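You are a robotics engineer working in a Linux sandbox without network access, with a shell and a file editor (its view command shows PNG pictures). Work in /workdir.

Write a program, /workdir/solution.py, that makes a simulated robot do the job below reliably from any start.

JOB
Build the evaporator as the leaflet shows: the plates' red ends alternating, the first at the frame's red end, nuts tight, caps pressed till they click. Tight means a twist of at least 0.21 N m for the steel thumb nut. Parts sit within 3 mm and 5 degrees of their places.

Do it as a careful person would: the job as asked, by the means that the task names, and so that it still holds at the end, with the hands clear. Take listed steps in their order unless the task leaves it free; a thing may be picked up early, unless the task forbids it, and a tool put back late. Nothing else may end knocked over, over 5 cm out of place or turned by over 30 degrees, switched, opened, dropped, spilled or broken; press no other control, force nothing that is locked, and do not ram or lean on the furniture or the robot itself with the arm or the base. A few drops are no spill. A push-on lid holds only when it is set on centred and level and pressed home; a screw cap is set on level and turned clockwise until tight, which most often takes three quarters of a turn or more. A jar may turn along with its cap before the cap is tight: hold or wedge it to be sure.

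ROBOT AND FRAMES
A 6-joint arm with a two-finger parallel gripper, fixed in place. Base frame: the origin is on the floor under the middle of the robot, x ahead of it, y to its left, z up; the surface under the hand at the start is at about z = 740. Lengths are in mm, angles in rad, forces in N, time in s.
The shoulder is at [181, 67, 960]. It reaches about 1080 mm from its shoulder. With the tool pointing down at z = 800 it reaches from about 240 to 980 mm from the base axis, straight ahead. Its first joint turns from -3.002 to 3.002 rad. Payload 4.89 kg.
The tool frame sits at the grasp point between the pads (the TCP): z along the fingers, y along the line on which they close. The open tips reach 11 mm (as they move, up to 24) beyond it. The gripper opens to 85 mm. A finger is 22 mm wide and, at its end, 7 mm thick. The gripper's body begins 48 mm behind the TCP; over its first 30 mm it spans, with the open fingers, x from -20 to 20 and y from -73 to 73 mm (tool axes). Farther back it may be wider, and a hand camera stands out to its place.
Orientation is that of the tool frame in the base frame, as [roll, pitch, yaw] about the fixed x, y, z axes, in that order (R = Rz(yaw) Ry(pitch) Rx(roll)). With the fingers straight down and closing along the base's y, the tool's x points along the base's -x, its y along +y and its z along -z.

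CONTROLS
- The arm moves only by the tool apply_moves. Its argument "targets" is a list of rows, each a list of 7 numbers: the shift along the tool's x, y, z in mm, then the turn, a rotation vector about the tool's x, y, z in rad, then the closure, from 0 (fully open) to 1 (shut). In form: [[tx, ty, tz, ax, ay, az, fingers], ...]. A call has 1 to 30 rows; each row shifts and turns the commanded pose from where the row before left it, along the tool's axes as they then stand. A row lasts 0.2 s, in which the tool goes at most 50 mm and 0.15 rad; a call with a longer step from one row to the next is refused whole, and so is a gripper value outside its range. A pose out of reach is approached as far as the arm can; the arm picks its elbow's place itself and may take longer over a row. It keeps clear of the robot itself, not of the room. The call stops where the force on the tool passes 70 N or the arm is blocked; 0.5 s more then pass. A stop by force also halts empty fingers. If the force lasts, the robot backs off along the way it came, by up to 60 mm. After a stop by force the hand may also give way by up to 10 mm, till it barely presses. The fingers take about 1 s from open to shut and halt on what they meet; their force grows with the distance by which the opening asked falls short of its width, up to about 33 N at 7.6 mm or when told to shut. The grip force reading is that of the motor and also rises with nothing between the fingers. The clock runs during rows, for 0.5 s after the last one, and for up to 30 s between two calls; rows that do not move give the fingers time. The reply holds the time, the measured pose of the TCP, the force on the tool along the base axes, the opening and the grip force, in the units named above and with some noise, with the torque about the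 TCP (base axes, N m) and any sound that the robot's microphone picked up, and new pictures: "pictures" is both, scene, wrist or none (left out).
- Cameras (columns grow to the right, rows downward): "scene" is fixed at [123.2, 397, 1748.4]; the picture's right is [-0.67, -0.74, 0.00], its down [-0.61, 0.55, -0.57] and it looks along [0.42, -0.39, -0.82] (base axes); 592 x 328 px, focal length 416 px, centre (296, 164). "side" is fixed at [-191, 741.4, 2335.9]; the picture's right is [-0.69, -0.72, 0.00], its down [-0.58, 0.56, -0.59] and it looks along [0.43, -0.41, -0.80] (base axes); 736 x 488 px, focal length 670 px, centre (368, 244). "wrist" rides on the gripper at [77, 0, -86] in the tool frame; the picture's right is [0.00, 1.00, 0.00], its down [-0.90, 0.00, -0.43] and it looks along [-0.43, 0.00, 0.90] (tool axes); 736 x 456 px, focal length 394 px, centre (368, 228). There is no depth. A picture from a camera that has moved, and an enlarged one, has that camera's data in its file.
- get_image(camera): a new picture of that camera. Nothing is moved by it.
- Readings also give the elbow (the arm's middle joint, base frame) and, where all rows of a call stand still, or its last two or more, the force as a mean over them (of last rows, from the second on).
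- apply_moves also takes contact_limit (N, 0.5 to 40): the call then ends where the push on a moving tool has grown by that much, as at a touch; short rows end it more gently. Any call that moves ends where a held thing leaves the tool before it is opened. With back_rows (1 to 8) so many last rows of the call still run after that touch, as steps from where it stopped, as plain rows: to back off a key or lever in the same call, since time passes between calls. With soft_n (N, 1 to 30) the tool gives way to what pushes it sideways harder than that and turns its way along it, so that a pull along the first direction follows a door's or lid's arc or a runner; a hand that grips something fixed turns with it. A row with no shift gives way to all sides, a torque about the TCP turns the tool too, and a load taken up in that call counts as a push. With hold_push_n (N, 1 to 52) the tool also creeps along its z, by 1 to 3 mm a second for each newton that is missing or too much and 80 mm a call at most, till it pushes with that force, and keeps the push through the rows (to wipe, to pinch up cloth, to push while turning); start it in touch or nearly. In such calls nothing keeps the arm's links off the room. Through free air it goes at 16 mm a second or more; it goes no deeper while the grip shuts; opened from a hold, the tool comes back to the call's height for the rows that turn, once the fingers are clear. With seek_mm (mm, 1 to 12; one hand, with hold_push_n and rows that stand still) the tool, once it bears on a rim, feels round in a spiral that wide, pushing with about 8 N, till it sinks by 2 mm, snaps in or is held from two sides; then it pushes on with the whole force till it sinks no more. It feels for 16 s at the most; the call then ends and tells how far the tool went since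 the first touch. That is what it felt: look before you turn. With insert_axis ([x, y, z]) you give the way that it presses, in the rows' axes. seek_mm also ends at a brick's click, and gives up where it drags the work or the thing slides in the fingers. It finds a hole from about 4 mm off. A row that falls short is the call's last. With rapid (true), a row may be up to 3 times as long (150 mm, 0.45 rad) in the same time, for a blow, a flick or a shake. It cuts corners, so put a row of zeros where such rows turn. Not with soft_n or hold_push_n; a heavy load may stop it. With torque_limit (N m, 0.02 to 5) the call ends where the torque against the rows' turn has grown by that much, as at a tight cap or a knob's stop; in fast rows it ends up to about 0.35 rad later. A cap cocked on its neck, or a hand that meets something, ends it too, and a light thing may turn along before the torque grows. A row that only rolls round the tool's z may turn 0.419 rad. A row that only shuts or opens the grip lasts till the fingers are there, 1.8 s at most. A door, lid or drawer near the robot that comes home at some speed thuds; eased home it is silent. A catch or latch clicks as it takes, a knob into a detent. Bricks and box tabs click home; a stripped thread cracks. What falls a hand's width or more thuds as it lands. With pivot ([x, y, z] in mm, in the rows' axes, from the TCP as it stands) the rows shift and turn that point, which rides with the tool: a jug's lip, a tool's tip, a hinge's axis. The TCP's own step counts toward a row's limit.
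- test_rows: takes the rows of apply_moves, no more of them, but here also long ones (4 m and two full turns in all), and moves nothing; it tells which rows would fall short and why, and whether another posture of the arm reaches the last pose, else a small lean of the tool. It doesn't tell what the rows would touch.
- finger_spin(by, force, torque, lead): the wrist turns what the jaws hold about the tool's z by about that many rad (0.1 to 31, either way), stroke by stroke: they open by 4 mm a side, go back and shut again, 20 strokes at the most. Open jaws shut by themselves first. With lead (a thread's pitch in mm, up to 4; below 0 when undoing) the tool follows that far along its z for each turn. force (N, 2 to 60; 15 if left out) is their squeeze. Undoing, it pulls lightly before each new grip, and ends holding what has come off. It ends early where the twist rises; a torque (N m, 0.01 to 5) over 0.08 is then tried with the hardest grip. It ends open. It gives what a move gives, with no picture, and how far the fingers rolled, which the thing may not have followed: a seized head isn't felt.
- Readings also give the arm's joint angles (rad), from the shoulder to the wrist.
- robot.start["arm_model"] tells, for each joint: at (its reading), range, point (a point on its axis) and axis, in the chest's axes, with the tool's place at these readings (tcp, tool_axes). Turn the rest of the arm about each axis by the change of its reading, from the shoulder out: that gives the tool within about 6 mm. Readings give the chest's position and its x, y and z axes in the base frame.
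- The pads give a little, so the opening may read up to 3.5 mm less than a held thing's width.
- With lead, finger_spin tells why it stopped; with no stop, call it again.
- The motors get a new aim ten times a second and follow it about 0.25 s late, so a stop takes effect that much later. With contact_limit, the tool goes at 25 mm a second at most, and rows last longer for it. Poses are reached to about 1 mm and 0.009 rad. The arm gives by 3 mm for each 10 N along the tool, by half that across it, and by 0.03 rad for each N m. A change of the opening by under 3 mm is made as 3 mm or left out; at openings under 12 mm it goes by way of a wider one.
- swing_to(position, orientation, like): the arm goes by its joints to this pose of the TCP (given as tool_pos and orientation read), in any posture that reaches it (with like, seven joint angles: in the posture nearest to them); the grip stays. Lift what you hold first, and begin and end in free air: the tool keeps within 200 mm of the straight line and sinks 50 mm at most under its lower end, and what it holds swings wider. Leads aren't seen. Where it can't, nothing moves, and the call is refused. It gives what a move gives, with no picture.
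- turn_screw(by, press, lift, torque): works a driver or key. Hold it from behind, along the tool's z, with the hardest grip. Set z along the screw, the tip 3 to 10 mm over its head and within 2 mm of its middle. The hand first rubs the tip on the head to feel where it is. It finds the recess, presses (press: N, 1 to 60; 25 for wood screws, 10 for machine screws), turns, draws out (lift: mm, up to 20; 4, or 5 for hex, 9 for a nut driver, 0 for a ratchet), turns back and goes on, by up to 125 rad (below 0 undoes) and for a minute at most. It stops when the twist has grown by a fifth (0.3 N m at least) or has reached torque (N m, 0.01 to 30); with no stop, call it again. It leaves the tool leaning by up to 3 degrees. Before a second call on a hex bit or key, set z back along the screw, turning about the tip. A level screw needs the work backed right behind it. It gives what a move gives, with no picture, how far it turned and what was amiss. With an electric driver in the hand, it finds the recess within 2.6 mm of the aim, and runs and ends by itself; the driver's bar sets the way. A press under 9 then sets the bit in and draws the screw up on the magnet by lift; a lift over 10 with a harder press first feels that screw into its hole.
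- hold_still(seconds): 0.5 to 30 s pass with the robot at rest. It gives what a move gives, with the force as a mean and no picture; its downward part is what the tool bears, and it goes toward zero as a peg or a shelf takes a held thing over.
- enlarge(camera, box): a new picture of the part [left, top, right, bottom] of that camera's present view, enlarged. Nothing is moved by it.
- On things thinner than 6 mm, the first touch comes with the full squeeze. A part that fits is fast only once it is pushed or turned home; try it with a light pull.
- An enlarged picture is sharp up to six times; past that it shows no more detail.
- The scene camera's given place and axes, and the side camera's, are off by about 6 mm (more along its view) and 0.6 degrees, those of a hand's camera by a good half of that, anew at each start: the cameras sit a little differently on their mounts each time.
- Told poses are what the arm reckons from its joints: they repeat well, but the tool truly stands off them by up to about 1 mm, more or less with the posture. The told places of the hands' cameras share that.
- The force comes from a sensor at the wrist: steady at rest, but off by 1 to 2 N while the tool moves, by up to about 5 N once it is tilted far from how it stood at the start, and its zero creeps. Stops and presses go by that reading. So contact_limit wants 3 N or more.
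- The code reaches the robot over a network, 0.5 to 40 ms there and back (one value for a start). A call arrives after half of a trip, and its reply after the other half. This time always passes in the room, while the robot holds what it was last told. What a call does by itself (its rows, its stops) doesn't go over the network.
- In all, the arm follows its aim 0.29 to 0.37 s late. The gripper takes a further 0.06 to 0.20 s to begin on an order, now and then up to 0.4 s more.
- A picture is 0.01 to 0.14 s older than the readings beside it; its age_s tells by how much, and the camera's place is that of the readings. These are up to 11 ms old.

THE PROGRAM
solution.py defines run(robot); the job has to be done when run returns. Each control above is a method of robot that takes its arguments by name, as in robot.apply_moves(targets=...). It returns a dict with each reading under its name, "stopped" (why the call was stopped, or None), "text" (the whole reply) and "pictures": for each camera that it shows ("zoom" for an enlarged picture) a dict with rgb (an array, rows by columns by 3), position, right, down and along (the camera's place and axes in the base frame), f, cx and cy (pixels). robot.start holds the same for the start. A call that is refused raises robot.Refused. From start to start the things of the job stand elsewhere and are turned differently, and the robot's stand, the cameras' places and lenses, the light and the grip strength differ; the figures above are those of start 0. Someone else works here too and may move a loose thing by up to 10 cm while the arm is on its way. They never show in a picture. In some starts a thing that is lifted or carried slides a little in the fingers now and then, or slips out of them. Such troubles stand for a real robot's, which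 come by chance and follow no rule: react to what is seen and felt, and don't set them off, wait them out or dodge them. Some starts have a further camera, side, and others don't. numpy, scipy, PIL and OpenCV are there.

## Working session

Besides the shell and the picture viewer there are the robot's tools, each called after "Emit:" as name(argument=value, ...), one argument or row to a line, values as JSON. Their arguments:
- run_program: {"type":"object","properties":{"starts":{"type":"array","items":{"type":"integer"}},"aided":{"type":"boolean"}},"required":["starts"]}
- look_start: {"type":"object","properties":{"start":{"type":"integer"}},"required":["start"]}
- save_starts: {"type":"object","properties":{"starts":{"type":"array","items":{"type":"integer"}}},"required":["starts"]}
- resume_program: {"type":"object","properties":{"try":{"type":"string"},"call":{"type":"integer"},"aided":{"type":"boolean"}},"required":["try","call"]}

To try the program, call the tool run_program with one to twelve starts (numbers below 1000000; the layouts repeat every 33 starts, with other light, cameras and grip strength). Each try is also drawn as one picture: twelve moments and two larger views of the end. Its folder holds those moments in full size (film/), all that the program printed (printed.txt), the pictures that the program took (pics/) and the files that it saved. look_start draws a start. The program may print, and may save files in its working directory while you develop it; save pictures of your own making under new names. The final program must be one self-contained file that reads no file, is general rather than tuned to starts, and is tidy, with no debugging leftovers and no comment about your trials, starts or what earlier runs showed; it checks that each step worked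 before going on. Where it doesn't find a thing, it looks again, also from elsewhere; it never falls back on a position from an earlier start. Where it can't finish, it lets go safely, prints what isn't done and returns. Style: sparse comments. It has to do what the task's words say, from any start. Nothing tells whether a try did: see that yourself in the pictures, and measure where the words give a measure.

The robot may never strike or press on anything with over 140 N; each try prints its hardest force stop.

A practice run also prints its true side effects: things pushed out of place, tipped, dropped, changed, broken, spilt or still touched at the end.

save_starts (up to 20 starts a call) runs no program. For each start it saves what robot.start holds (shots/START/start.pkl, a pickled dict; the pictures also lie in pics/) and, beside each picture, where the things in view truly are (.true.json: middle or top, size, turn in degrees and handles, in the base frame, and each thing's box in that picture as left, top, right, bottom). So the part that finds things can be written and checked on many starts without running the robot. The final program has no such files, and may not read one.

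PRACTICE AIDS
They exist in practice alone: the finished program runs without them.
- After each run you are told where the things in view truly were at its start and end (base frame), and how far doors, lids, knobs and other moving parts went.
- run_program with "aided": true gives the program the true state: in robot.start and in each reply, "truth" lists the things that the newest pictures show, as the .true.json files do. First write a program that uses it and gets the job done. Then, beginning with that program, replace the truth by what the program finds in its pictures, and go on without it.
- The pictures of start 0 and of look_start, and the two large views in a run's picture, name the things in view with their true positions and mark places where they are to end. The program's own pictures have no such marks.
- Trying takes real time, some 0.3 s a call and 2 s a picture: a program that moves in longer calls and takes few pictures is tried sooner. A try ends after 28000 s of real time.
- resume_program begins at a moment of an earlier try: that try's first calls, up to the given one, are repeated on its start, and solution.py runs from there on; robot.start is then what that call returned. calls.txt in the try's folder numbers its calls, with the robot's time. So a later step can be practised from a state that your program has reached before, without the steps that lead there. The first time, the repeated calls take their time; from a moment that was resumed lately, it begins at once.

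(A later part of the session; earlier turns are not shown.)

```bash
cd /workdir && cat src/b_see.py
```

```text
# ---------------------------------------------------------------- the parts' edges

BLUE, RED, YELLOW, DARK, BEAD, ANY, STEEL = range(7)
SHADES = {BLUE: (-1, 0, 1), RED: (1, -1, 0), YELLOW: (0, 1, -1), DARK: (-1 / 3,) * 3, STEEL: (1, 0, -1)}
LEAST_STEP = vec(0.12, 0.12, 0.12, 0.12, 0.15, 0.05, 0.12)


def samples(points, tangents, kind, low, fillet):
    """Rows of: point, the point that counts instead where its wall faces the camera (NaN: none), tangent, fillet, kind."""
    return np.column_stack([points, low, tangents, np.tile([fillet, kind], (len(points), 1))])


def line(a, b, z, kind, n, wall=0.0, fillet=0.0):
    """An edge that has its colour on the left."""
    a, b = vec(*a, z), vec(*b, z)
    points = a + np.outer((np.arange(n) + 0.5) / n, b - a)
    return samples(points, np.tile(unit(b - a), (n, 1)), kind, points - wall * UP, fillet)


def ring(x, y, z, radius, kind, n, wall=0.0, flare=0.0, hole=False):
    a = (np.arange(n) + 0.5) * 2 * np.pi / n
    out = np.column_stack([np.cos(a), np.sin(a), 0 * a])
    points = vec(x, y, z) + radius * out
    return samples(points, np.cross(UP, out) * (-1 if hole else 1), kind, points + flare * out - wall * UP, 0)


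def roller(radius, half, kind):
    """The edges of a cylinder that lies along y; of a coloured one, only the outline."""
    a = np.linspace(-1, 1, 12)
    axis, out = radius * UP, np.column_stack([np.sin(a), 0 * a, np.cos(a)])
    ends = [samples(axis + [0, s * half, 0] + radius * out, np.cross(out, [0, s, 0]), kind,
                    axis + [0, s * half, 0] + radius * out * (1 if kind == ANY else -1), 0) for s in (-1, 1)]
    return np.vstack(ends + [line((0, s - s * half), (0, s * half - s), radius, kind, 10, fillet=radius) for s in (-1, 1)])


def box(low, high):
    return vec(*low), vec(*high)


STUDS = [(-33, -46), (33, 46), (33, -46), (-33, 46)]
PINS = [(-91, 0), (91, 0)]
PORTS = [(69, -13.5), (69, 13.5), (-69, -13.5), (-69, 13.5)]
RACK, BED, PIN_TOP, STUD_TOP, PLATE_PITCH = 14.0, 24.0, 73.5, 81.0, 4.0
COVER_TOP, PORT_TOP = 6.0, 32.0
STACK_TOP = BED + 8 * PLATE_PITCH
LEAFLET_WIDTH = 425.0


def frame_edges():
    rim = dict(wall=7.6, fillet=1.5)
    return np.vstack([line((-114, -58), (100, -58), 12.9, BLUE, 50, **rim),
                      line((100, 58), (-114, 58), 12.9, BLUE, 50, **rim),
                      line((-118.1, 56), (-118.1, -56), 12.9, BLUE, 56, **rim),
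                      line((118.3, -56), (118.3, 56), 12.9, RED, 36, **rim),
                      line((103.75, -56), (103.75, -32), 14.4, BLUE, 10), line((103.75, 32), (103.75, 56), 14.4, BLUE, 10)]
                     + [ring(x, y, STUD_TOP, 3.15, ANY, 20, wall=np.nan) for x, y in STUDS])


def plate_edges():
    edges = [line((-76, -25.2), (76, -25.2), 3, BEAD, 40), line((50, 25.1), (-50, 25.1), 3, BEAD, 28),
             line((83.5, 26), (83.5, 8), 3.7, RED, 8), line((83.5, -8), (83.5, -26), 3.7, RED, 8),
             line((100, 8), (100, 21), 3.7, RED, 6, wall=3), line((100, -21), (100, -8), 3.7, RED, 6, wall=3)]
    for s in (-1, 1):
        edges += [line((s * 80.9, -21), (s * 80.9, -7), 3, BEAD, 8), line((s * 55.1, 22), (s * 62.9, 2), 3, BEAD, 8),
                  line((s * 67, -1.4), (s * 77, -2.6), 3, BEAD, 5), ring(s * 68.9, 13.4, 3, 9.77, BEAD, 24)]
    return np.vstack(edges)


def cover_edges():
    corners = [(-105, -57), (105, -57), (105, 57), (-105, 57)]
    return np.vstack([line(a, b, COVER_TOP, BLUE, int(norm(vec(*a) - b) / 4), wall=np.nan)
                      for a, b in zip(corners, corners[1:] + corners)]
                     + [ring(x, y, PORT_TOP, 5.5, DARK, 24) for x, y in PORTS])


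FIXED = 1e5
# How firmly a fit holds on to: shift x, y, z; turn x, y, z; the swell of all edges by blur or glare.
LEVEL = vec(0.02, 0.02, FIXED, FIXED, FIXED, 1, FIXED)
RAISED = vec(0.02, 0.02, 1, FIXED, FIXED, 1, FIXED)
TILTED = vec(0.02, 0.02, 0.05, 2, 2, 1, FIXED)
ROUND = vec(0.02, 0.02, FIXED, FIXED, FIXED, FIXED, 2)
CENTRED = vec(0.02, 0.02, FIXED, FIXED, FIXED, FIXED, FIXED)
PINCHED = vec(0.02, 0.02, 0.05, FIXED, 2, 1, FIXED)
SLIDING = vec(2, 2, 0.02, FIXED, FIXED, FIXED, 2)
STILL = np.full(7, FIXED)
WIDE, NEAR = (9, 6, 4, 2.5, 1.5, 1.2), (4, 2.5, 1.5, 1.2)


class Part:
    """A kind of part; its origin is the middle of its underside, and x points to its red end."""

    def __init__(self, name, edges, size, hold, count=1, width=0.0, opening=0.0, tips=0.0, waist=0.0):
        self.name, self.edges, self.height, self.hold, self.count = name, edges, size[2], hold, count
        self.box = box((-size[0] / 2, -size[1] / 2, 0), (size[0] / 2, size[1] / 2, size[2]))
        self.corners = np.array(list(product(*zip(*self.box))))
        self.round, self.span = size[0] == size[1], max(20.0, 0.6 * size[1])
        # Its width between the pads, their opening on the way in, the heights of their tips and of the hold.
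        self.width, self.opening, self.tips, self.waist = width, opening, tips, waist


FRAME = Part("frame", frame_edges(), (240, 120, 14), TILTED)
PLATE = Part("channel plate", plate_edges(), (200, 56, 4), TILTED, 8, width=56, opening=70, tips=-2.5, waist=1.5)
COVER = Part("pressure plate", cover_edges(), (210, 114, 6), TILTED, width=12, opening=34, tips=8.5, waist=15)
NUT = Part("nut", ring(0, 0, 15, 4.3, DARK, 32), (28, 28, 15), ROUND, 4, width=27.5, opening=46, tips=2.5, waist=10)
CAP = Part("cap", ring(0, 0, 17.5, 10.85, YELLOW, 48, wall=17, flare=0.4), (22, 22, 18), ROUND, 4,
           width=21.6, opening=40, tips=9, waist=14)
LYING_NUT = Part("lying nut", roller(13.6, 5, ANY), (28, 20, 28), LEVEL, width=15, opening=37, tips=6, waist=14)
LYING_CAP = Part("lying cap", roller(10.6, 8.8, YELLOW), (22, 18, 22), LEVEL, width=18, opening=31, tips=4, waist=11)
FAMILY = {part: kinds for kinds in [(PLATE,), (COVER,), (NUT, LYING_NUT), (CAP, LYING_CAP)] for part in kinds}
STUD_EDGES = ring(0, 0, STUD_TOP - 2, 4, STEEL, 40, wall=np.nan)
PORT_EDGES = ring(0, 0, STACK_TOP + PORT_TOP - 0.5, 5.5, DARK, 32)
NUT_RIM = ring(0, 0, 15, 13.45, ANY, 56, wall=np.nan)
NUT_FACE = np.vstack([NUT_RIM, ring(0, 0, 15, 4.3, ANY, 24, hole=True)])


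def finger_boxes(gap):
    y, z = gap / 2, tip_reach(gap)
    one = [((-12, y - 0.5, z - 40), (12, y + 8.5, z + 0.5)), ((-15, y + 2, z - 80), (15, y + 19, z - 8)),
           ((-21, y - 8, -60), (21, y + 26, z - 42)), ((-15, y, -70), (15, 75, z - 52))]
    return [box(lo, hi) for lo, hi in one] + [box((lo[0], -hi[1], lo[2]), (hi[0], -lo[1], hi[2])) for lo, hi in one]


# ---------------------------------------------------------------- pictures

def camera_of(picture):
    axes = np.array([picture["right"], picture["down"], picture["along"]], float).T
    return Pose(picture["position"], Rotation.from_matrix(axes).as_matrix())


class View:
    """A picture of the hand camera, which is told to sit at `eye` on the tool and truly sits off that by `mount`."""

    def __init__(self, picture, eye, mount, gap, screens):
        self.f, self.centre = picture["f"], vec(picture["cx"] - 0.5, picture["cy"] - 0.5)
        self.told = camera_of(picture)
        self.tool = self.told @ eye.inv()
        self.screens = [(self.tool, b) for b in finger_boxes(gap)] + screens
        self.remount(mount)
        rgb = picture["rgb"].astype(np.float32)
        grey = rgb[(np.ptp(rgb, axis=2) < 0.3 * rgb.mean(2)) & (rgb.mean(2) > 70) & (rgb.max(2) < 250)]
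        white = np.median(grey[grey.sum(1) >= np.median(grey.sum(1))], 0) if len(grey) > 2000 else vec(1, 1, 1)
        self.rgb = rgb / (150 * white / white.mean()).astype(np.float32)

    def sample(self, kind, uv):
        """At a grid of pixels, the shade in which a kind of edge stands out."""
        rgb = cv2.remap(self.rgb, uv.astype(np.float32), None, cv2.INTER_LINEAR, borderMode=cv2.BORDER_REPLICATE)
        if kind == ANY:
            return np.log(rgb + 0.15)
        return -np.log(rgb.mean(2) + 0.15) if kind == BEAD else rgb @ np.float32(SHADES[kind])

    def remount(self, mount):
        self.camera = self.told @ Pose(mount[:3], rotv(mount[3:]))

    def pixels(self, points):
        p = self.camera.inv().at(points)
        return self.f * p[..., :2] / np.maximum(p[..., 2:], 1) + self.centre

    def rays(self, uv):
        uv = np.asarray(uv, float)
        return np.concatenate([(uv - self.centre) / self.f, np.ones(uv.shape[:-1] + (1,))], -1) @ self.camera.R.T

    def on_level(self, uv, z):
        d = self.rays(uv)
        return self.camera.t + d * (z - self.camera.t[2]) / np.minimum(d[..., 2:], -0.05)

    def in_line(self, a, b, within):
        """Whether two points lie on much the same line of sight."""
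        return norm(np.subtract(*self.on_level(self.pixels([a, b]), TABLE))) < within

    def inside(self, uv):
        h, w = self.rgb.shape[:2]
        return ((uv > 1) & (uv < [w - 2, h - 2])).all(-1)

    def shows(self, points, screens=()):
        """Which points lie in the picture with no known box in front of them."""
        points = np.atleast_2d(points)
        seen = self.inside(self.pixels(points))
        for pose, (low, high) in [*self.screens, *screens]:
            local = pose.inv()
            eye = local.at(self.camera.t)
            way = local.at(points) - eye + 1e-9
            a, b = (low - eye) / way, (high - eye) / way
            seen &= np.maximum(np.minimum(a, b).max(1), 0) > np.minimum(np.maximum(a, b).min(1), 1)
        return seen

    def match(self, edges, pose, reach, screens=()):
        """Looks across each edge for its like. Gives the model points, the normals of the planes through the
        camera and the edges found, which were found, which should show, and a pixel's size."""
        eye = self.camera.t
        P, T, kind = pose.at(edges[:, :3]), edges[:, 6:9] @ pose.R.T, edges[:, 10].astype(int)
        facing = (np.cross(T, pose.R[:, 2]) * (eye - P)).sum(1) > 0
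        usable = ~facing | np.isfinite(edges[:, 5])
        P = np.where((facing & usable)[:, None], pose.at(edges[:, 3:6]), P)
        out = unit(np.cross(T, eye - P))
        P = P + out * edges[:, 9:10]
        pixel = float(np.median(np.linalg.norm(P - eye, axis=1))) / self.f
        step, blur = pixel / 2, max(0.9 * pixel, reach / 8)
        k = int((reach + 3 * max(blur, 1)) / step)
        s = np.arange(-k, k + 1) * step
        uv = self.pixels(P[:, None] + out[:, None] * s[:, None])
        shown = usable & self.inside(uv).all(1) & self.shows(P + out, screens) & self.shows(P - out, screens)
        score = np.zeros(uv.shape[:2])
        for c in np.unique(kind):
            i = kind == c
            cut = self.sample(c, uv[i]).astype(float)
            if c == BEAD:
                sigma = max(blur, 0.9) / step
                score[i] = -2 * sigma ** 2 * gaussian_filter1d(cut, sigma, axis=1, order=2, mode="nearest")
            else:
                slope = -2.5 * blur / step * gaussian_filter1d(cut, blur / step, axis=1, order=1, mode="nearest")
                score[i] = np.sqrt((slope ** 2).mean(2)) if c == ANY else slope
        rows = np.arange(len(P))
        peak = np.zeros(score.shape, bool)
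        peak[:, 1:-1] = (score[:, 1:-1] >= score[:, :-2]) & (score[:, 1:-1] > score[:, 2:])
        peak &= (np.abs(s) <= reach) & (score > LEAST_STEP[kind, None])
        j = np.argmax(np.where(peak, score * (1 - 0.4 * (s / reach) ** 2), -1), 1).clip(1, 2 * k - 1)
        a, b, c = score[rows, j - 1], score[rows, j], score[rows, j + 1]
        offset = s[j] + step * np.clip(0.5 * (a - c) / np.minimum(a - 2 * b + c, -1e-9), -1, 1)
        normal = unit(np.cross(T, eye - P - out * offset[:, None]))
        return P, normal, shown & peak.any(1), shown, pixel


def solve(J, miss, scale, hold, held=0.0):
    """A robust least-squares step; `hold` ties each unknown to where it was at first, `held` ago."""
    x = np.zeros(J.shape[1])
    for spread in (4, 2, 1, 1):
        w = 1 / (1 + ((miss + J @ x) / (spread * scale)) ** 2)
        x = -np.linalg.solve(J.T @ (J * w[:, None]) + np.diag(hold ** 2), J.T @ (w * miss) + hold ** 2 * held)
    return x


def pose_terms(pose, P, normal):
    local = normal @ pose.R
    return np.hstack([local, np.cross(pose.inv().at(P), local)])


class Fit:
    """The pose at which some edges best match a view, and the share of the visible ones that agree."""

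    def __init__(self, edges, pose, view, hold, reaches=NEAR, screens=()):
        moved = np.zeros(7)
        for reach in reaches:
            pixel = norm(pose.t - view.camera.t) / view.f
            P, normal, found, shown, pixel = view.match(edges, pose, max(reach, 1.6 * pixel), screens)
            J = np.column_stack([pose_terms(pose, P, normal), np.ones(len(P))])[found]
            miss = (normal * (P - view.camera.t)).sum(1)[found]
            x = solve(J, miss, max(reach / 5, pixel / 3), hold, moved)
            pose, moved = pose @ Pose(x[:3], rotv(x[3:6])), moved + np.r_[x[:6], 0]
        agree = np.abs(miss + J @ x) < max(0.45, 0.7 * pixel)
        self.pose, self.count, self.share = pose, int(agree.sum()), agree.sum() / max(shown.sum(), 1)
        self.firmness = float(np.linalg.eigvalsh(J[agree, :2].T @ J[agree, :2])[0])

    def good(self, share=0.6, firmness=5.0):
        return self.share >= share and self.firmness >= firmness


def refit(part, pose, view, share, reaches=NEAR):
    """A part's pose near where it is thought to be, or None; a nut whose bore glints is known by its rim."""
    fits = (Fit(edges, pose, view, part.hold, reaches) for edges in [part.edges] + [NUT_FACE] * (part is NUT))
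    return next((fit.pose for fit in fits if fit.good(share, 4)), None)


def calibrate(views, pose):
    """The hand camera's true place on its mount and the frame's pose, from several views of the frame."""
    mount, hold = np.zeros(6), np.r_[0.3, 0.3, 0.3, 60, 60, 60, LEVEL[:6]]
    for reach in (9, 7, 5, 3, 2, 1.5, 1.2):
        J, miss = [], []
        for view in views:
            view.remount(mount)
            P, normal, found, _, _ = view.match(FRAME.edges, pose, reach)
            J.append(np.hstack([-pose_terms(view.camera, P, normal), pose_terms(pose, P, normal)])[found])
            miss.append((normal * (P - view.camera.t)).sum(1)[found])
        x = solve(np.vstack(J), np.concatenate(miss), reach / 4, hold, np.r_[mount, np.zeros(6)])
        mount, pose = mount + x[:6], pose @ Pose(x[6:9], rotv(x[9:]))
    return mount, pose


# ---------------------------------------------------------------- finding parts

def patches(view, colour, z):
    """Patches of a colour, laid on the level z: middle, length, width, and the heading of the long side."""
    r, g, b = cv2.split(cv2.GaussianBlur(view.rgb, (0, 0), 0.7))
    mask = {"red": (r > 1.45 * g) & (r - g > 0.15), "blue": (b > 1.4 * r) & (b - r > 0.12) & (b > 1.1 * g),
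            "yellow": (g > 1.7 * b) & (g - b > 0.2) & (g > 0.72 * r), "brass": (r > 1.2 * b) & (r - b > 0.1)}[colour]
    for contour in cv2.findContours(mask.astype(np.uint8), cv2.RETR_EXTERNAL, cv2.CHAIN_APPROX_NONE)[0]:
        if len(contour) >= 12:
            points = view.on_level(contour[:, 0], z)[:, :2].astype(np.float32)
            middle, (length, width), angle = cv2.minAreaRect(points)
            yield vec(*middle, z), max(length, width), min(length, width), np.radians(angle + 90 * (width > length))


def heading_across(a, b):
    return np.arctan2(*(a - b)[1::-1]) + np.pi / 2


def guess_frames(view):
    for middle, length, width, heading in patches(view, "red", TABLE + 12):
        if 50 < length < 135 and width < 34:
            for side in (-1, 1):
                for slide in [0] if length > 110 else [length / 2 - 60, 60 - length / 2]:
                    yield flat(*middle[:2], TABLE, heading + side * np.pi / 2) @ Pose([-112, slide, 0])


def guess_plates(view):
    for z in (TABLE + RACK, TABLE):
        tabs = [p[0] for p in patches(view, "red", z + 3.7) if 13 < p[1] < 30 and p[2] > 8]
        for a, b in permutations(tabs, 2):
            if 29 < norm(a - b) < 39:
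                yield flat(*(a + b)[:2] / 2, z, heading_across(a, b)) @ Pose([-91.5, 0, 0])


def guess_covers(view):
    for middle, length, width, heading in patches(view, "blue", TABLE + COVER_TOP):
        if 150 < length < 235 and 90 < width < 135:
            for slide in [0] if length > 200 else [length / 2 - 105, 105 - length / 2]:
                yield flat(*middle[:2], TABLE, heading) @ Pose([slide, 0, 0])


def guess_aslant(part, view, known):
    """Ways in which a fallen plate may lie, from a pair of its red tabs or of its ports that no known one has."""
    colour, mark = ("red", vec(91.5, 17, 3.7)) if part is PLATE else ("brass", vec(69, 13.5, PORT_TOP))
    taken = [view.pixels(pose.at(mark * [x, y, 1])) for pose in known for x in (-1, 1) for y in (-1, 1)]
    eye, span = view.camera.t, 2 * mark[1]
    rays = [p[0] - eye for p in patches(view, colour, TABLE) if 12 < p[1] < 48 and p[2] > 0.35 * p[1]
            and all(norm(view.pixels(p[0]) - uv) > 10 for uv in taken)]
    for (a, b), roll in product(permutations(rays, 2), np.arange(-0.9, 1, 0.3)):
        rise = b * span * np.sin(roll) / b[2]
        depth = max(np.roots([(b - a) @ (b - a), 2 * (b - a) @ rise, rise @ rise - span ** 2]).real)
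        middle, y = eye + (depth * (a + b) + rise) / 2, unit(depth * (b - a) + rise)
        if -15 < middle[2] - mark[2] - TABLE < 110 and view.shows(middle)[0]:
            x = unit(np.cross(y, UP))
            for pitch in np.arange(-0.5, 0.55, 0.1):
                R = np.column_stack([x, y, np.cross(x, y)]) @ rotv([0, pitch, 0])
                pose = Pose(middle - R @ (mark * [1, 0, 1]), R)
                if -20 < pose.at(part.corners)[:, 2].min() - TABLE < 90:
                    yield pose


def guess_caps(view, z):
    """Yellow patches of a cap's size, and both ends of longer ones."""
    for middle, length, width, heading in patches(view, "yellow", z + 9):
        if 16 < width < 45 and length < 75:
            for slide in [0] if length < 36 else [0, length / 2 - 13, 13 - length / 2]:
                yield flat(*middle[:2], z).shifted(slide * rotz(heading)[:, 0])


def guess_nuts(view, z, screens, lying=False):
    """Dark spots of a bore's size in an even grey ring; for lying nuts, grey patches that glint and stand alone."""
    h, w = view.rgb.shape[:2]
    corners = view.on_level([[0, 0], [w, 0], [0, h], [w, h]], z)[:, :2]
    low = np.maximum(corners.min(0), view.camera.t[:2] - 550)
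    high = np.minimum(corners.max(0), view.camera.t[:2] + 550)
    x, y = np.meshgrid(np.arange(low[0], high[0]), np.arange(low[1], high[1]))
    uv = view.pixels(np.dstack([x, y, np.full(x.shape, z + NUT.height)]))
    dark, tint = view.sample(BEAD, uv), np.ptp(view.sample(ANY, uv), axis=2)
    radius = np.hypot(*np.mgrid[-24:25, -24:25])

    def mean(image, inner, outer):
        kernel = ((radius >= inner) & (radius <= outer)).astype(np.float32)
        return cv2.filter2D(image, -1, kernel / kernel.sum())

    if lying:
        detail = np.abs(mean(dark, 0, 1) - mean(dark, 0, 4)).clip(0, 0.1)
        score = 6 * (cv2.GaussianBlur(detail, (0, 0), 6) - mean(detail, 19, 24))
    else:
        around = mean(dark, 6.5, 11)
        score = mean(dark, 0, 3.3) - around - 1.5 * np.sqrt(np.maximum(mean(dark ** 2, 6.5, 11) - around ** 2, 0))
    score *= view.inside(uv) * (mean(tint, 6.5, 11) < 0.25)
    rows, cols = np.nonzero((score > 0.08) & (score == cv2.dilate(score, np.ones((15, 15), np.uint8))))
    poses = [flat(x[rows[i], cols[i]], y[rows[i], cols[i]], z) for i in np.argsort(-score[rows, cols])]
    return [pose for pose in poses if view.shows(pose.t + NUT.height * UP, screens)[0]][:12 if lying else 30]


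def distinct(part, fits, view):
    """The poses of the good fits, the surest first, without those that stand for the same part."""
    kept = []
    for fit in sorted(fits, key=lambda f: -f.count - 10 * (f.pose.t[2] > TABLE + RACK / 2)):
        if fit.good() and fit.count > 0.33 * len(part.edges) and not any(view.in_line(fit.pose.t, p.t, 18) for p in kept):
            kept.append(fit.pose)
    return kept


def find_plates(part, view, fallen=False, known=()):
    """The frames or plates of a kind in a view: flat ones, and where one has fallen also slanted ones."""
    guesses = {FRAME: guess_frames, PLATE: guess_plates, COVER: guess_covers}[part](view)
    rough = [Fit(part.edges, pose, view, LEVEL, WIDE) for pose in guesses]
    fits = [Fit(part.edges, fit.pose, view, RAISED if part is PLATE else TILTED) for fit in rough if fit.good(0.2)]
    if fallen:
        sure = [*known, *(fit.pose for fit in fits if fit.good(0.88))]
        rough = [Fit(part.edges, pose, view, TILTED, WIDE[:3]) for pose in guess_aslant(part, view, sure)]
        best = sorted(rough, key=lambda fit: -fit.count)[:16]
        fits += [fit for fit in (Fit(part.edges, fit.pose, view, TILTED, WIDE[1:]) for fit in best) if fit.good(0.7)]
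    return distinct(part, fits, view)


def upside_down(part, pose, view):
    """Whether the top of a nut or cap shows a sharp ring: the nut's boss or the cap's mouth."""
    radius = 8.5 if part is NUT else 7.0
    a, r = np.meshgrid(np.arange(0, 6.28, 0.35 / radius), radius + 0.35 * np.arange(-6, 7))
    uv = view.pixels(pose.at(np.dstack([r * np.cos(a), r * np.sin(a), 0 * a + part.height])))
    face = cv2.GaussianBlur(view.sample(BEAD, uv), (0, 0), 0.8)
    across, along = (np.abs(slope[2:-2]).max(0) for slope in np.gradient(face))
    return np.mean(across - 1.5 * along) > 0.012


def find_round(part, view, z, screens):
    """The nuts or caps that stand on a level, either way up."""
    if part is CAP:
        fits = [Fit(CAP.edges, pose, view, ROUND, WIDE[1:], screens) for pose in guess_caps(view, z)]
    else:
        fits = [Fit(NUT.edges, pose, view, ROUND, NEAR[1:], screens) for pose in guess_nuts(view, z, screens)]
        fits = [fit for fit in fits if fit.good(0.9) and (
            Fit(NUT_RIM, fit.pose, view, STILL, [1.6]).share > 0.3 or upside_down(NUT, fit.pose, view))]
    return distinct(part, fits, view)


def find_lying(part, view, z, screens, standing):
    guesses = guess_caps(view, z) if part is LYING_CAP else guess_nuts(view, z, screens, True)
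    fits = [Fit(part.edges, pose @ flat(0, 0, 0, turn) @ Pose([0, 2, 0]), view, LEVEL, WIDE[1:], screens)
            for pose in guesses if not any(view.in_line(pose.t, other.t, 18) for other in standing)
            for turn in np.arange(14) * np.pi / 7]
    return distinct(part, fits, view)


def find_leaflet(first, second):
    """The standing leaflet, as a list of one box or none, from the print that two views have in common."""
    sift = cv2.SIFT_create(contrastThreshold=0.02)
    (keys, looks), (keys2, looks2) = (
        sift.detectAndCompute(cv2.convertScaleAbs(v.rgb.mean(2), alpha=150), None) for v in (first, second))
    if min(len(keys), len(keys2)) < 30:
        return []
    pairs = [m for m, n in cv2.BFMatcher().knnMatch(looks, looks2, k=2) if m.distance < 0.85 * n.distance]
    a = unit(first.rays(np.reshape([keys[m.queryIdx].pt for m in pairs], (-1, 2))))
    b = unit(second.rays(np.reshape([keys2[m.trainIdx].pt for m in pairs], (-1, 2))))
    across, base = np.cross(a, b), second.camera.t - first.camera.t
    depth = (np.cross(base, b) * across).sum(1) / ((across ** 2).sum(1) + 1e-12)
    points = first.camera.t + a * depth[:, None]
    points = points[(np.abs(unit(across) @ base) < 3) & (depth > 80) & (depth < 900) & (points[:, 2] > TABLE + 30)]
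    best = points[:0]
    for p, q, r in np.random.default_rng(0).choice(points, (400, 3)) if len(points) >= 20 else []:
        normal = unit(np.cross(q - p, r - p))
        near = points[np.abs((points - p) @ normal) < 5]
        if norm(normal[:2]) > 0.5 and len(near) > len(best):
            best = near
    if len(best) < 20:
        return []
    normal = np.linalg.svd(best - best.mean(0), full_matrices=False)[2][2]
    normal *= np.sign(normal @ (first.camera.t - best[0]))
    along = unit(np.cross(UP, normal))
    pose = Pose(best.mean(0), np.column_stack([along, np.cross(normal, along), normal]))
    x, y, _ = np.sort(pose.inv().at(best), axis=0).T
    margin = np.clip(LEAFLET_WIDTH - (x[-2] - x[1]), 20, 60)
    return [(pose, box((x[1] - margin, (TABLE - pose.t[2]) / pose.R[2, 1], -120), (x[-2] + margin, y[-2] + 25, 2)))]
```

```bash
cd /workdir && sed -n 1,380p src/c_job.py
```

```text
# ---------------------------------------------------------------- room for the hand

HIGH = TABLE + 320.0
CARRY = TABLE + 110.0
THREAD_START, CAP_SEAT = STACK_TOP + 12.0, STACK_TOP + 14.5
TIGHT, HOLDING = 0.42, 0.25
SWING = 1.9


def hand_balls(gap):
    """Balls that cover the hand and its camera, in the tool's axes: x, y, z, radius."""
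    y, z = gap / 2, tip_reach(gap)
    finger = [(x, y + 4, z - up, 4.5) for x in (-7, 0, 7) for up in (4, 12)]
    finger += [(0, y + 8, z - 26, 12), (0, y + 12, z - 50, 18), (0, 46, -65, 26)]
    body = [(0, 0, -85, 44), (0, 0, -130, 48), (0, 0, -185, 48), (0, 0, -242, 60), (77, 0, -86, 25), (48, 0, -100, 24)]
    return np.array(finger + [(x, -y, z, r) for x, y, z, r in finger] + body)


def clearance(centres, radii, boxes):
    least = 1e3
    for pose, (low, high) in boxes:
        p = pose.inv().at(centres)
        outside = np.maximum(low - p, p - high)
        least = min(least, (np.linalg.norm(outside.clip(0), axis=1) + outside.max(1).clip(None, 0) - radii).min())
    return least


def grip_on(part, turn, pitch, lean=0.0):
    """The tool's pose in the part's axes; a pitched pad keeps its lowest corner at the part's tip height."""
    R = rotv([lean, 0, 0]) @ down(turn, pitch)
    aside = 0.0 if not part.round else 8 * abs(np.sin(pitch))
    beyond = (part.waist - part.tips - (11 - aside) * abs(np.sin(pitch))) / np.cos(pitch)
    tips = part.waist * UP + R[:, 2] * beyond - R[:, 0] * aside * np.sign(pitch)
    return Pose(tips - R[:, 2] * tip_reach(part.width), R)


def squared(part, in_hand):
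    """A plate's pose in the tool's axes, set square to the pads and midway between them; a thin one may lean."""
    x = unit(in_hand.R[:, 0] * [1, 0, 1])
    z = unit(np.cross(x, in_hand.R[:, 1] * ([1, 1, 1] if part is PLATE else [0, 1, 0])))
    return Pose(in_hand.at(part.waist * UP) * [1, 0, 1] - part.waist * z, np.column_stack([x, np.cross(z, x), z]))


def on_table(pose):
    return flat(*pose.t[:2], TABLE, pose.yaw)


def apart(a, b):
    return norm((a.t - b.t)[:2])


class Slipped(Failed):
    pass


# ---------------------------------------------------------------- the job

class Job:
    def __init__(self, robot):
        self.robot, self.arm = robot, Arm(robot)
        self.eye, self.mount = self.arm.pose.inv() @ camera_of(robot.start["pictures"]["wrist"]), np.zeros(6)
        self.frame, self.sightings, self.berths, self.leaflet, self.racks = None, [], {}, [], []
        self.loose = {part: [] for part in FAMILY}
        self.built, self.missed, self.surveys = [], [], 0
        self.held, self.in_hand, self.awry, self.lost_at = None, None, False, None

    def fitted(self, part):
        return [seat for kind, seat in self.built if kind is part]

    def spare(self, part):
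        return [(kind, pose) for kind in FAMILY[part] for pose in self.loose[kind]]

    # ---- getting about

    def room(self, tool, gap, boxes):
        """The least distance of the hand, the wrist and the forearm from some boxes."""
        arm, balls = self.arm, hand_balls(gap)
        centre, out, _, _ = arm.wrist(tool.t, tool.R[:, 2])
        end = arm.forearm_end(tool)
        links = [centre - arm.WRIST_LINK * out] + [end + (arm.base - end) * s for s in (0, 0.08, 0.16, 0.24, 0.32)]
        return clearance(np.vstack([tool.at(balls[:, :3]), links]), np.r_[balls[:, 3], [55] * len(links)], boxes)

    def go(self, goal, gap=None):
        """Travels through free air, round the front of the leaflet where that is in the way."""
        arm, routes = self.arm, []

        def room(pose):
            if not arm.reaches(pose):
                return -100
            load = (pose @ self.in_hand).at(self.held.edges[::8, :3]) if self.held else [pose.t]
            return min(self.room(pose, arm.gap, self.leaflet), clearance(load, 10, self.leaflet))

        goal = arm.pulled_in(goal)
        front = unit(self.leaflet[0][0].R[:, 2] * [1, 1, 0]) if self.leaflet else np.zeros(3)
        enough = min(20, room(arm.aim), room(goal)) - 3
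        for a, b in [(0, 0), (0, 70), (70, 0), (70, 70), (140, 0), (0, 140), (140, 140), (250, 70), (70, 250), (250, 250)]:
            route = [pose.shifted(d * front) for pose, d in ((arm.aim, a), (goal, b)) if d] + [goal]
            legs = zip([arm.aim] + route, route)
            routes.append((min(room(pose) for leg in legs for pose in arm.path(*leg, 12)), route))
            if routes[-1][0] >= enough:
                break
        arm.move(*max(routes, key=lambda r: r[0])[1], gap=gap)
        self.check_grip()
        if arm.read["stopped"] and norm(arm.pose.t - goal.t) > 25:
            raise Failed("the arm did not get through: %s" % arm.read["stopped"])

    def raised(self, tool):
        """The tool's pose lifted until the fingertips and what they hold are over the studs."""
        lowest = tool.at([0, 0, tip_reach(self.held.width if self.held else 0)])[2]
        if self.held:
            lowest = min(lowest, (tool @ self.in_hand).at(self.held.corners)[:, 2].min())
        return tool.shifted(max(0.0, CARRY - lowest) * UP)

    def rise(self):
        start = self.arm.aim
        top = self.raised(start)
        if self.arm.reaches(top):
            self.arm.move(top, step=25)
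        else:
            self.arm.move(start.shifted(30 * UP), self.arm.pulled_in(top), step=25)
        self.check_grip()

    def bring_in(self):
        """Carries a nut or cap low over the table towards the frame, so that it has not far to fall."""
        start, boxes = self.arm.aim.shifted(30 * UP), self.leaflet + self.bulk() + self.studs()
        way = (start.shifted((self.frame.t - start.t) * [s, s, 0]) for s in np.arange(0, 1, 0.04))
        free = list(takewhile(lambda pose: self.arm.reaches(pose) and self.room(pose, self.arm.gap, boxes) > 40, way))
        if free:
            self.arm.move(start, start, free[-1])
            self.check_grip()

    def fits_grip(self, part):
        return part.width - 4.5 < self.arm.gap < max(part.width, part.height) + 2.5

    def check_grip(self):
        if "left the tool" in str(self.arm.read["stopped"]) or self.held and not self.fits_grip(self.held):
            raise Slipped("a part slipped out of the fingers")

    # ---- looking

    def look(self):
        picture = self.robot.get_image(camera="wrist")["pictures"]["wrist"]
        return View(picture, self.eye, self.mount, self.arm.gap, self.leaflet)

    def look_from(self, radius, bearing, z=HIGH, turn=0.0, pitch=0.0):
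        spot = self.arm.base + radius * vec(np.cos(bearing), np.sin(bearing), 0)
        self.go(Pose([*spot[:2], z], down(bearing + turn, pitch)), FULL_GAP)
        return self.look()

    def look_round(self, point, z):
        """Views of a point from three sides, each from a place well clear of the leaflet."""
        radius, bearing = norm((point - self.arm.base)[:2]), self.arm.bearing(point)
        for back, aside, turn in ((60, 0, 0), (20, -50, 1.57), (20, 50, -1.57)):
            yield self.look_from(max(radius - back, 380), bearing + aside / radius, z, turn)

    def survey(self, middle):
        """Views of the table on both sides of a bearing; each survey looks from other places."""
        spots = [[(460, -0.6), (460, 0), (460, 0.6), (700, 0.6), (700, 0.2), (700, -0.2), (700, -0.6)],
                 [(540, -0.3), (400, 0), (540, 0.3), (540, 0.9), (800, 0.75), (800, 0.4), (620, 0), (800, -0.4),
                  (800, -0.75), (540, -0.9)],
                 [(680, a) for a in np.arange(-1.05, 1.1, 0.35)] + [(400, a) for a in (0.9, 0.3, -0.3, -0.9)]]
        self.surveys += 1
        self.go(Pose([*self.arm.aim.t[:2], HIGH], down(self.arm.bearing(self.arm.aim.t))))
        for radius, turn in spots[(self.surveys - 1) % len(spots)]:
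            yield self.look_from(radius, middle + turn)

    def begin(self):
        """Finds the frame and the leaflet, calibrates the hand camera on the frame, and lists the loose parts."""
        arm, scene = self.arm, self.robot.start["pictures"]["scene"]
        eye, along = vec(*scene["position"]), vec(*scene["along"])
        middle = arm.bearing(eye + along * (TABLE - eye[2]) / along[2])
        for _ in range(4):
            views = list(self.survey(middle))
            frames = [(norm(pose.t - view.camera.t), pose) for view in views for pose in find_plates(FRAME, view)]
            if not frames:
                continue
            seen = min(frames, key=lambda f: f[0])[1]
            radius, middle = norm((seen.t - arm.base)[:2]), arm.bearing(seen.t)
            pair = [self.look_from(radius - 60, middle + a, HIGH - 20, -2 * a, 0.45) for a in (-0.11, 0.11)]
            self.leaflet = find_leaflet(*pair)
            close = [self.look_from(radius - back, middle, TABLE + z, turn) for back, z, turn in
                     [(110, 220, 0), (40, 190, 1.57), (0, 120, 1.57), (0, 120, 0), (0, 120, -1.57), (40, 190, -1.57)]]
            seen = (find_plates(FRAME, close[0]) + [seen])[0]
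            mount, frame = calibrate(close, on_table(seen))
            fits = [Fit(FRAME.edges, frame, view, RAISED) for view in close]
            if all(fit.good(0.5) and abs(fit.pose.t[2] - TABLE) < 3 for fit in fits):
                break
        else:
            raise Failed("the frame was not found")
        self.mount, self.frame, self.sightings = mount, frame, [(v.tool, fit.pose) for v, fit in zip(close, fits)]
        for view in views + pair:
            view.remount(mount)
        self.leaflet = find_leaflet(*pair)
        for view in views:
            view.screens += self.leaflet
        for part in PLATE, COVER, NUT, CAP:
            for view in views + close[:1]:
                self.notice(part, view)
        self.search(COVER)
        self.berths = {part: list(self.loose[part]) for part in (PLATE, COVER)}
        for pose in self.loose[PLATE]:
            bars = [box((x - 7, -42, 0), (x + 7, 42, RACK)) for x in (-55, 55)]
            if sum(apart(pose, other) < 100 for other in self.loose[PLATE]) < 3:
                bars.append(box((-50, -12, 0), (50, 12, RACK - 3)))
            self.racks += [(on_table(pose), bar) for bar in bars]

    def plates_in(self, view, part, fallen):
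        known = [self.frame @ seat for seat in self.fitted(part)] if part is PLATE else []
        return [(part, pose) for pose in find_plates(part, view, fallen, known) if not any(
            view.in_line(pose.t, other.t, 12) and norm(turn_of(pose.R.T @ other.R)) < 0.13 for other in known)]

    def small_parts_in(self, view, part, lying, fallen):
        """The loose nuts or caps in a view; fallen ones may lie on their side, and on the pressure plate too."""
        screens = [(self.frame, box((-122, -62, 0), (122, 62, STUD_TOP + 10)))]
        if part is NUT:
            screens += [(pose, box(p.box[0] - [3, 3, RACK], p.box[1] + [3, 3, 28 if p is COVER else 3]))
                        for p in (PLATE, COVER) for pose in self.loose[p]]
        seen = []
        for z, hidden in [(0, screens), (STACK_TOP + COVER_TOP, self.bulk() + self.studs())][:1 + fallen]:
            standing = find_round(part, view, TABLE + z, hidden)
            tipped = find_lying(lying, view, TABLE + z, hidden, standing) if fallen else []
            seen += [(kind, pose) for kind, poses in ((part, standing), (lying, tipped)) for pose in poses
                     if not z or (np.abs(self.frame.inv().at(pose.t)[:2]) < (105, 57)).all()]
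        return seen

    def notice(self, part, view, fallen=False):
        """Brings the list of loose parts of a kind up to date, also with fallen ones; gives those that the view shows."""
        finder = self.plates_in if part in (PLATE, COVER) else self.small_parts_in
        seen = finder(view, *FAMILY[part], fallen or part in (LYING_NUT, LYING_CAP))
        for _, pose in seen:
            self.forget(part, pose)
        for kind, pose in seen:
            self.loose[kind].append(pose)
        return [pose for kind, pose in seen if kind is part]

    def forget(self, part, pose):
        for kind in FAMILY[part]:
            self.loose[kind] = [other for other in self.loose[kind] if apart(other, pose) > part.span]

    def search(self, part):
        """Looks for missing parts of a kind: round the hand, then all over the table, and twice more if there is none."""
        middle = self.arm.bearing(self.frame.t)
        first = chain(self.look_round(self.arm.aim.t, TABLE + 250), self.survey(middle))
        more = chain(self.survey(middle), self.survey(middle))
        for views, enough in (first, part.count - len(self.fitted(part))), (more, 1):
            while len(self.spare(part)) < enough and (view := next(views, None)):
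                self.notice(part, view, views is more or self.lost_at is not None)
        if not self.spare(part):
            raise Failed("a %s is nowhere to be seen" % part.name)

    def bulk(self):
        """Boxes round what has been built so far."""
        def post(x, y, half, top):
            return self.frame, box((x - half, y - half, 0), (x + half, y + half, top))

        boxes = [(self.frame, box((-100, -28, 0), (100, 28, BED + PLATE_PITCH * len(self.fitted(PLATE)))))]
        if self.fitted(COVER):
            boxes += [(self.frame, box((-102, -54, STACK_TOP), (102, 54, STACK_TOP + COVER_TOP - 2))),
                      (self.frame, box((-40, -6, 0), (40, 6, STACK_TOP + 23)))]
            boxes += [post(x, y, 8, STACK_TOP + PORT_TOP - 2.5) for x, y in PORTS]
        return boxes + [post(*seat.t[:2], part.width / 2, seat.t[2] + part.height) for part, seat in self.built if part.round]

    def see_frame(self, view, guessed=False):
        """Measures the frame anew, by the pressure plate once that hides it; tells whether its place is sure."""
        load = [(view.tool @ self.in_hand, self.held.box)] if self.held else []
        part, z = (COVER, STACK_TOP) if self.fitted(COVER) else (FRAME, 0)
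        fit = Fit(part.edges, self.frame.shifted(z * UP), view, RAISED, WIDE[1:], self.bulk() + load)
        unmoved = not guessed and fit.good(0.55, 3) and apart(fit.pose, self.frame) < (2.5 if z else 2)
        clear = fit.good(0.7, 15) and fit.count >= (70 if z else 90)
        if clear and not (unmoved and (self.held or part is COVER)):
            self.frame = on_table(fit.pose)
        if part is FRAME and fit.good(0.7) and fit.count >= 45:
            self.sightings.append((view.tool, fit.pose))
        return clear or unmoved

    def frame_for(self, tool):
        """The frame as it was last seen with the hand placed like this, so that the camera's errors cancel."""
        alike = (seen for then, seen in reversed(self.sightings)
                 if apart(then, tool) < 30 and then.R[:, 0] @ tool.R[:, 0] > 0.9 and apart(seen, self.frame) < 2.5)
        return on_table(next(alike, self.frame))

    def find_frame(self):
        """Looks for the frame all round where it last stood, with what is held off to one side of the view."""
        last = self.frame
        front = last.R[:, 1] * np.sign(last.R[:, 1] @ (self.arm.base - last.t))
        self.rise()
        for (back, along), turn in product([(140, 30), (230, 100), (60, 100)], (0, np.pi)):
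            R = down(last.yaw + turn)
            self.go(Pose(last.t + back * front + along * R[:, 0] + 170 * UP, R))
            view = self.look()
            for self.frame in [last, *guess_frames(view)]:
                if self.see_frame(view, self.frame is not last):
                    return
            self.frame = last
        raise Failed("the frame is no longer to be seen")

    def see_held(self, view, lifted=True):
        """Fits the part between the fingers; a round one that has been lifted can only have slid down."""
        part = self.held
        hold = SLIDING if lifted and part.round else PINCHED if lifted and part is COVER else part.hold
        for reaches in NEAR, (14,) + WIDE:
            fit = Fit(NUT_FACE if part is NUT else part.edges, view.tool @ self.in_hand, view, hold, reaches)
            if fit.good(0.6, 0.5 if hold is SLIDING else 3):
                seen = view.tool.inv() @ fit.pose
                self.in_hand = squared(part, seen) if part in (PLATE, COVER) else seen
                return True
        return False

    # ---- picking up

    def choose_grip(self, part, pose):
        """The most upright grip that the arm reaches with room for the fingers and that has not missed yet, or None."""
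        others = [(p, kind.box) for kind, poses in self.loose.items() for p in poses if 8 < apart(p, pose) < 250]
        boxes = self.leaflet + others + self.bulk() + self.studs() + [(self.frame, FRAME.box)]
        boxes += [rack for rack in self.racks if apart(rack[0], pose) < 200]
        if part in (PLATE, COVER):
            boxes.append((on_table(pose), box((-200, -200, -50), (200, 200, -5))))
            racked = abs(pose.t[2] - TABLE - RACK) < 3 and any(apart(pose, berth) < 20 for berth in self.berths[PLATE])
            levels = [[grip_on(part, turn, 0, s * lean).shifted([way * slide, 0, -4.5 * (racked and part is PLATE)])
                       for turn, s, way in product((0, np.pi), (-1, 1), (-1, 1))]
                      for slide in range(0, 85 if part is PLATE else 1, 14) for lean in (0, 0.03, 0.06, 0.1, 0.14)]
        else:
            levels = [[grip_on(part, turn, pitch) for turn in np.arange(0, 6.28, 0.131 if part.round else np.pi / 2)]
                      for pitch in (0, 0.1, -0.1, 0.2, -0.2, -0.3, -0.4, -0.5, -0.6, -0.7, -0.8, -0.9)]
            if not part.round:
                # One that has rolled against a rack can be taken by the top of its faces.
                levels.insert(5, [grip_on(part, turn, pitch).shifted((RACK + 1.5 - part.tips) * UP)
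                                  for turn in (0, np.pi) for pitch in (0, -0.2)])
        best = (-np.inf, None)
        for grips in levels:
            for grip in grips:
                tool = pose @ grip
                if self.arm.reaches(tool) and self.arm.reaches(tool.shifted(32 * UP)):
                    room = min(self.room(tool.shifted(up * UP), part.opening, boxes) for up in (0, 40))
                    misses = sum(norm((tool.t - old.t) * [1, 1, 3]) < 20 and abs(tool.R[:, 1] @ old.R[:, 1]) > 0.94
                                 for old in self.missed)
                    worth = min(room, 7) - 0.3 * abs(self.arm.roll(tool))
                    worth -= 6 * misses if part.round else 3 * misses + 0.5 * abs(grip.t[0]) ** 0.5
                    best = (worth, grip) if room > -12 and worth > best[0] else best
            if best[0] > 2:
                break
        return best[1]

    def studs(self):
        return [(self.frame, box((x - 4, y - 4, 0), (x + 4, y + 4, STUD_TOP))) for x, y in STUDS]

    def fetch(self, part):
        """Picks up a part: one that lies on others or has just been lost comes first, else the nearest."""
        def order(item):
            kind, pose = item
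            near = self.arm.base if self.lost_at is None else self.lost_at
            return norm(pose.t - near) - 20 * max(0, pose.at(part.corners)[:, 2].max() - TABLE - RACK - 8)

        for _ in range(16):
            self.search(part)
            grips = ((kind, pose, self.choose_grip(kind, pose)) for kind, pose in sorted(self.spare(part), key=order))
            choice = next((choice for choice in grips if choice[2]), None)
            if choice is None:
                self.loose.update({kind: [] for kind in FAMILY[part]})
            elif self.take(*choice):
                if self.held is part and not self.awry:
                    return
                if part.round:
                    self.stand_up(part)
                else:
                    self.see_held(self.look())
                    self.put_aside()
        raise Failed("no %s could be picked up" % part.name)

    def take(self, part, pose, grip):
        """One try at picking up the part that was seen at a pose."""
        arm, least = self.arm, 0.75 if part in (PLATE, COVER) else 0.6
        self.forget(part, pose)
        tool = pose @ grip
        self.go(self.raised(tool), part.opening)
        view = self.look()
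        seen = self.notice(part, view, self.lost_at is not None)
        tries = [(p, NEAR) for p in seen + [pose] if apart(p, pose) < part.span] + [(pose, WIDE)]
```

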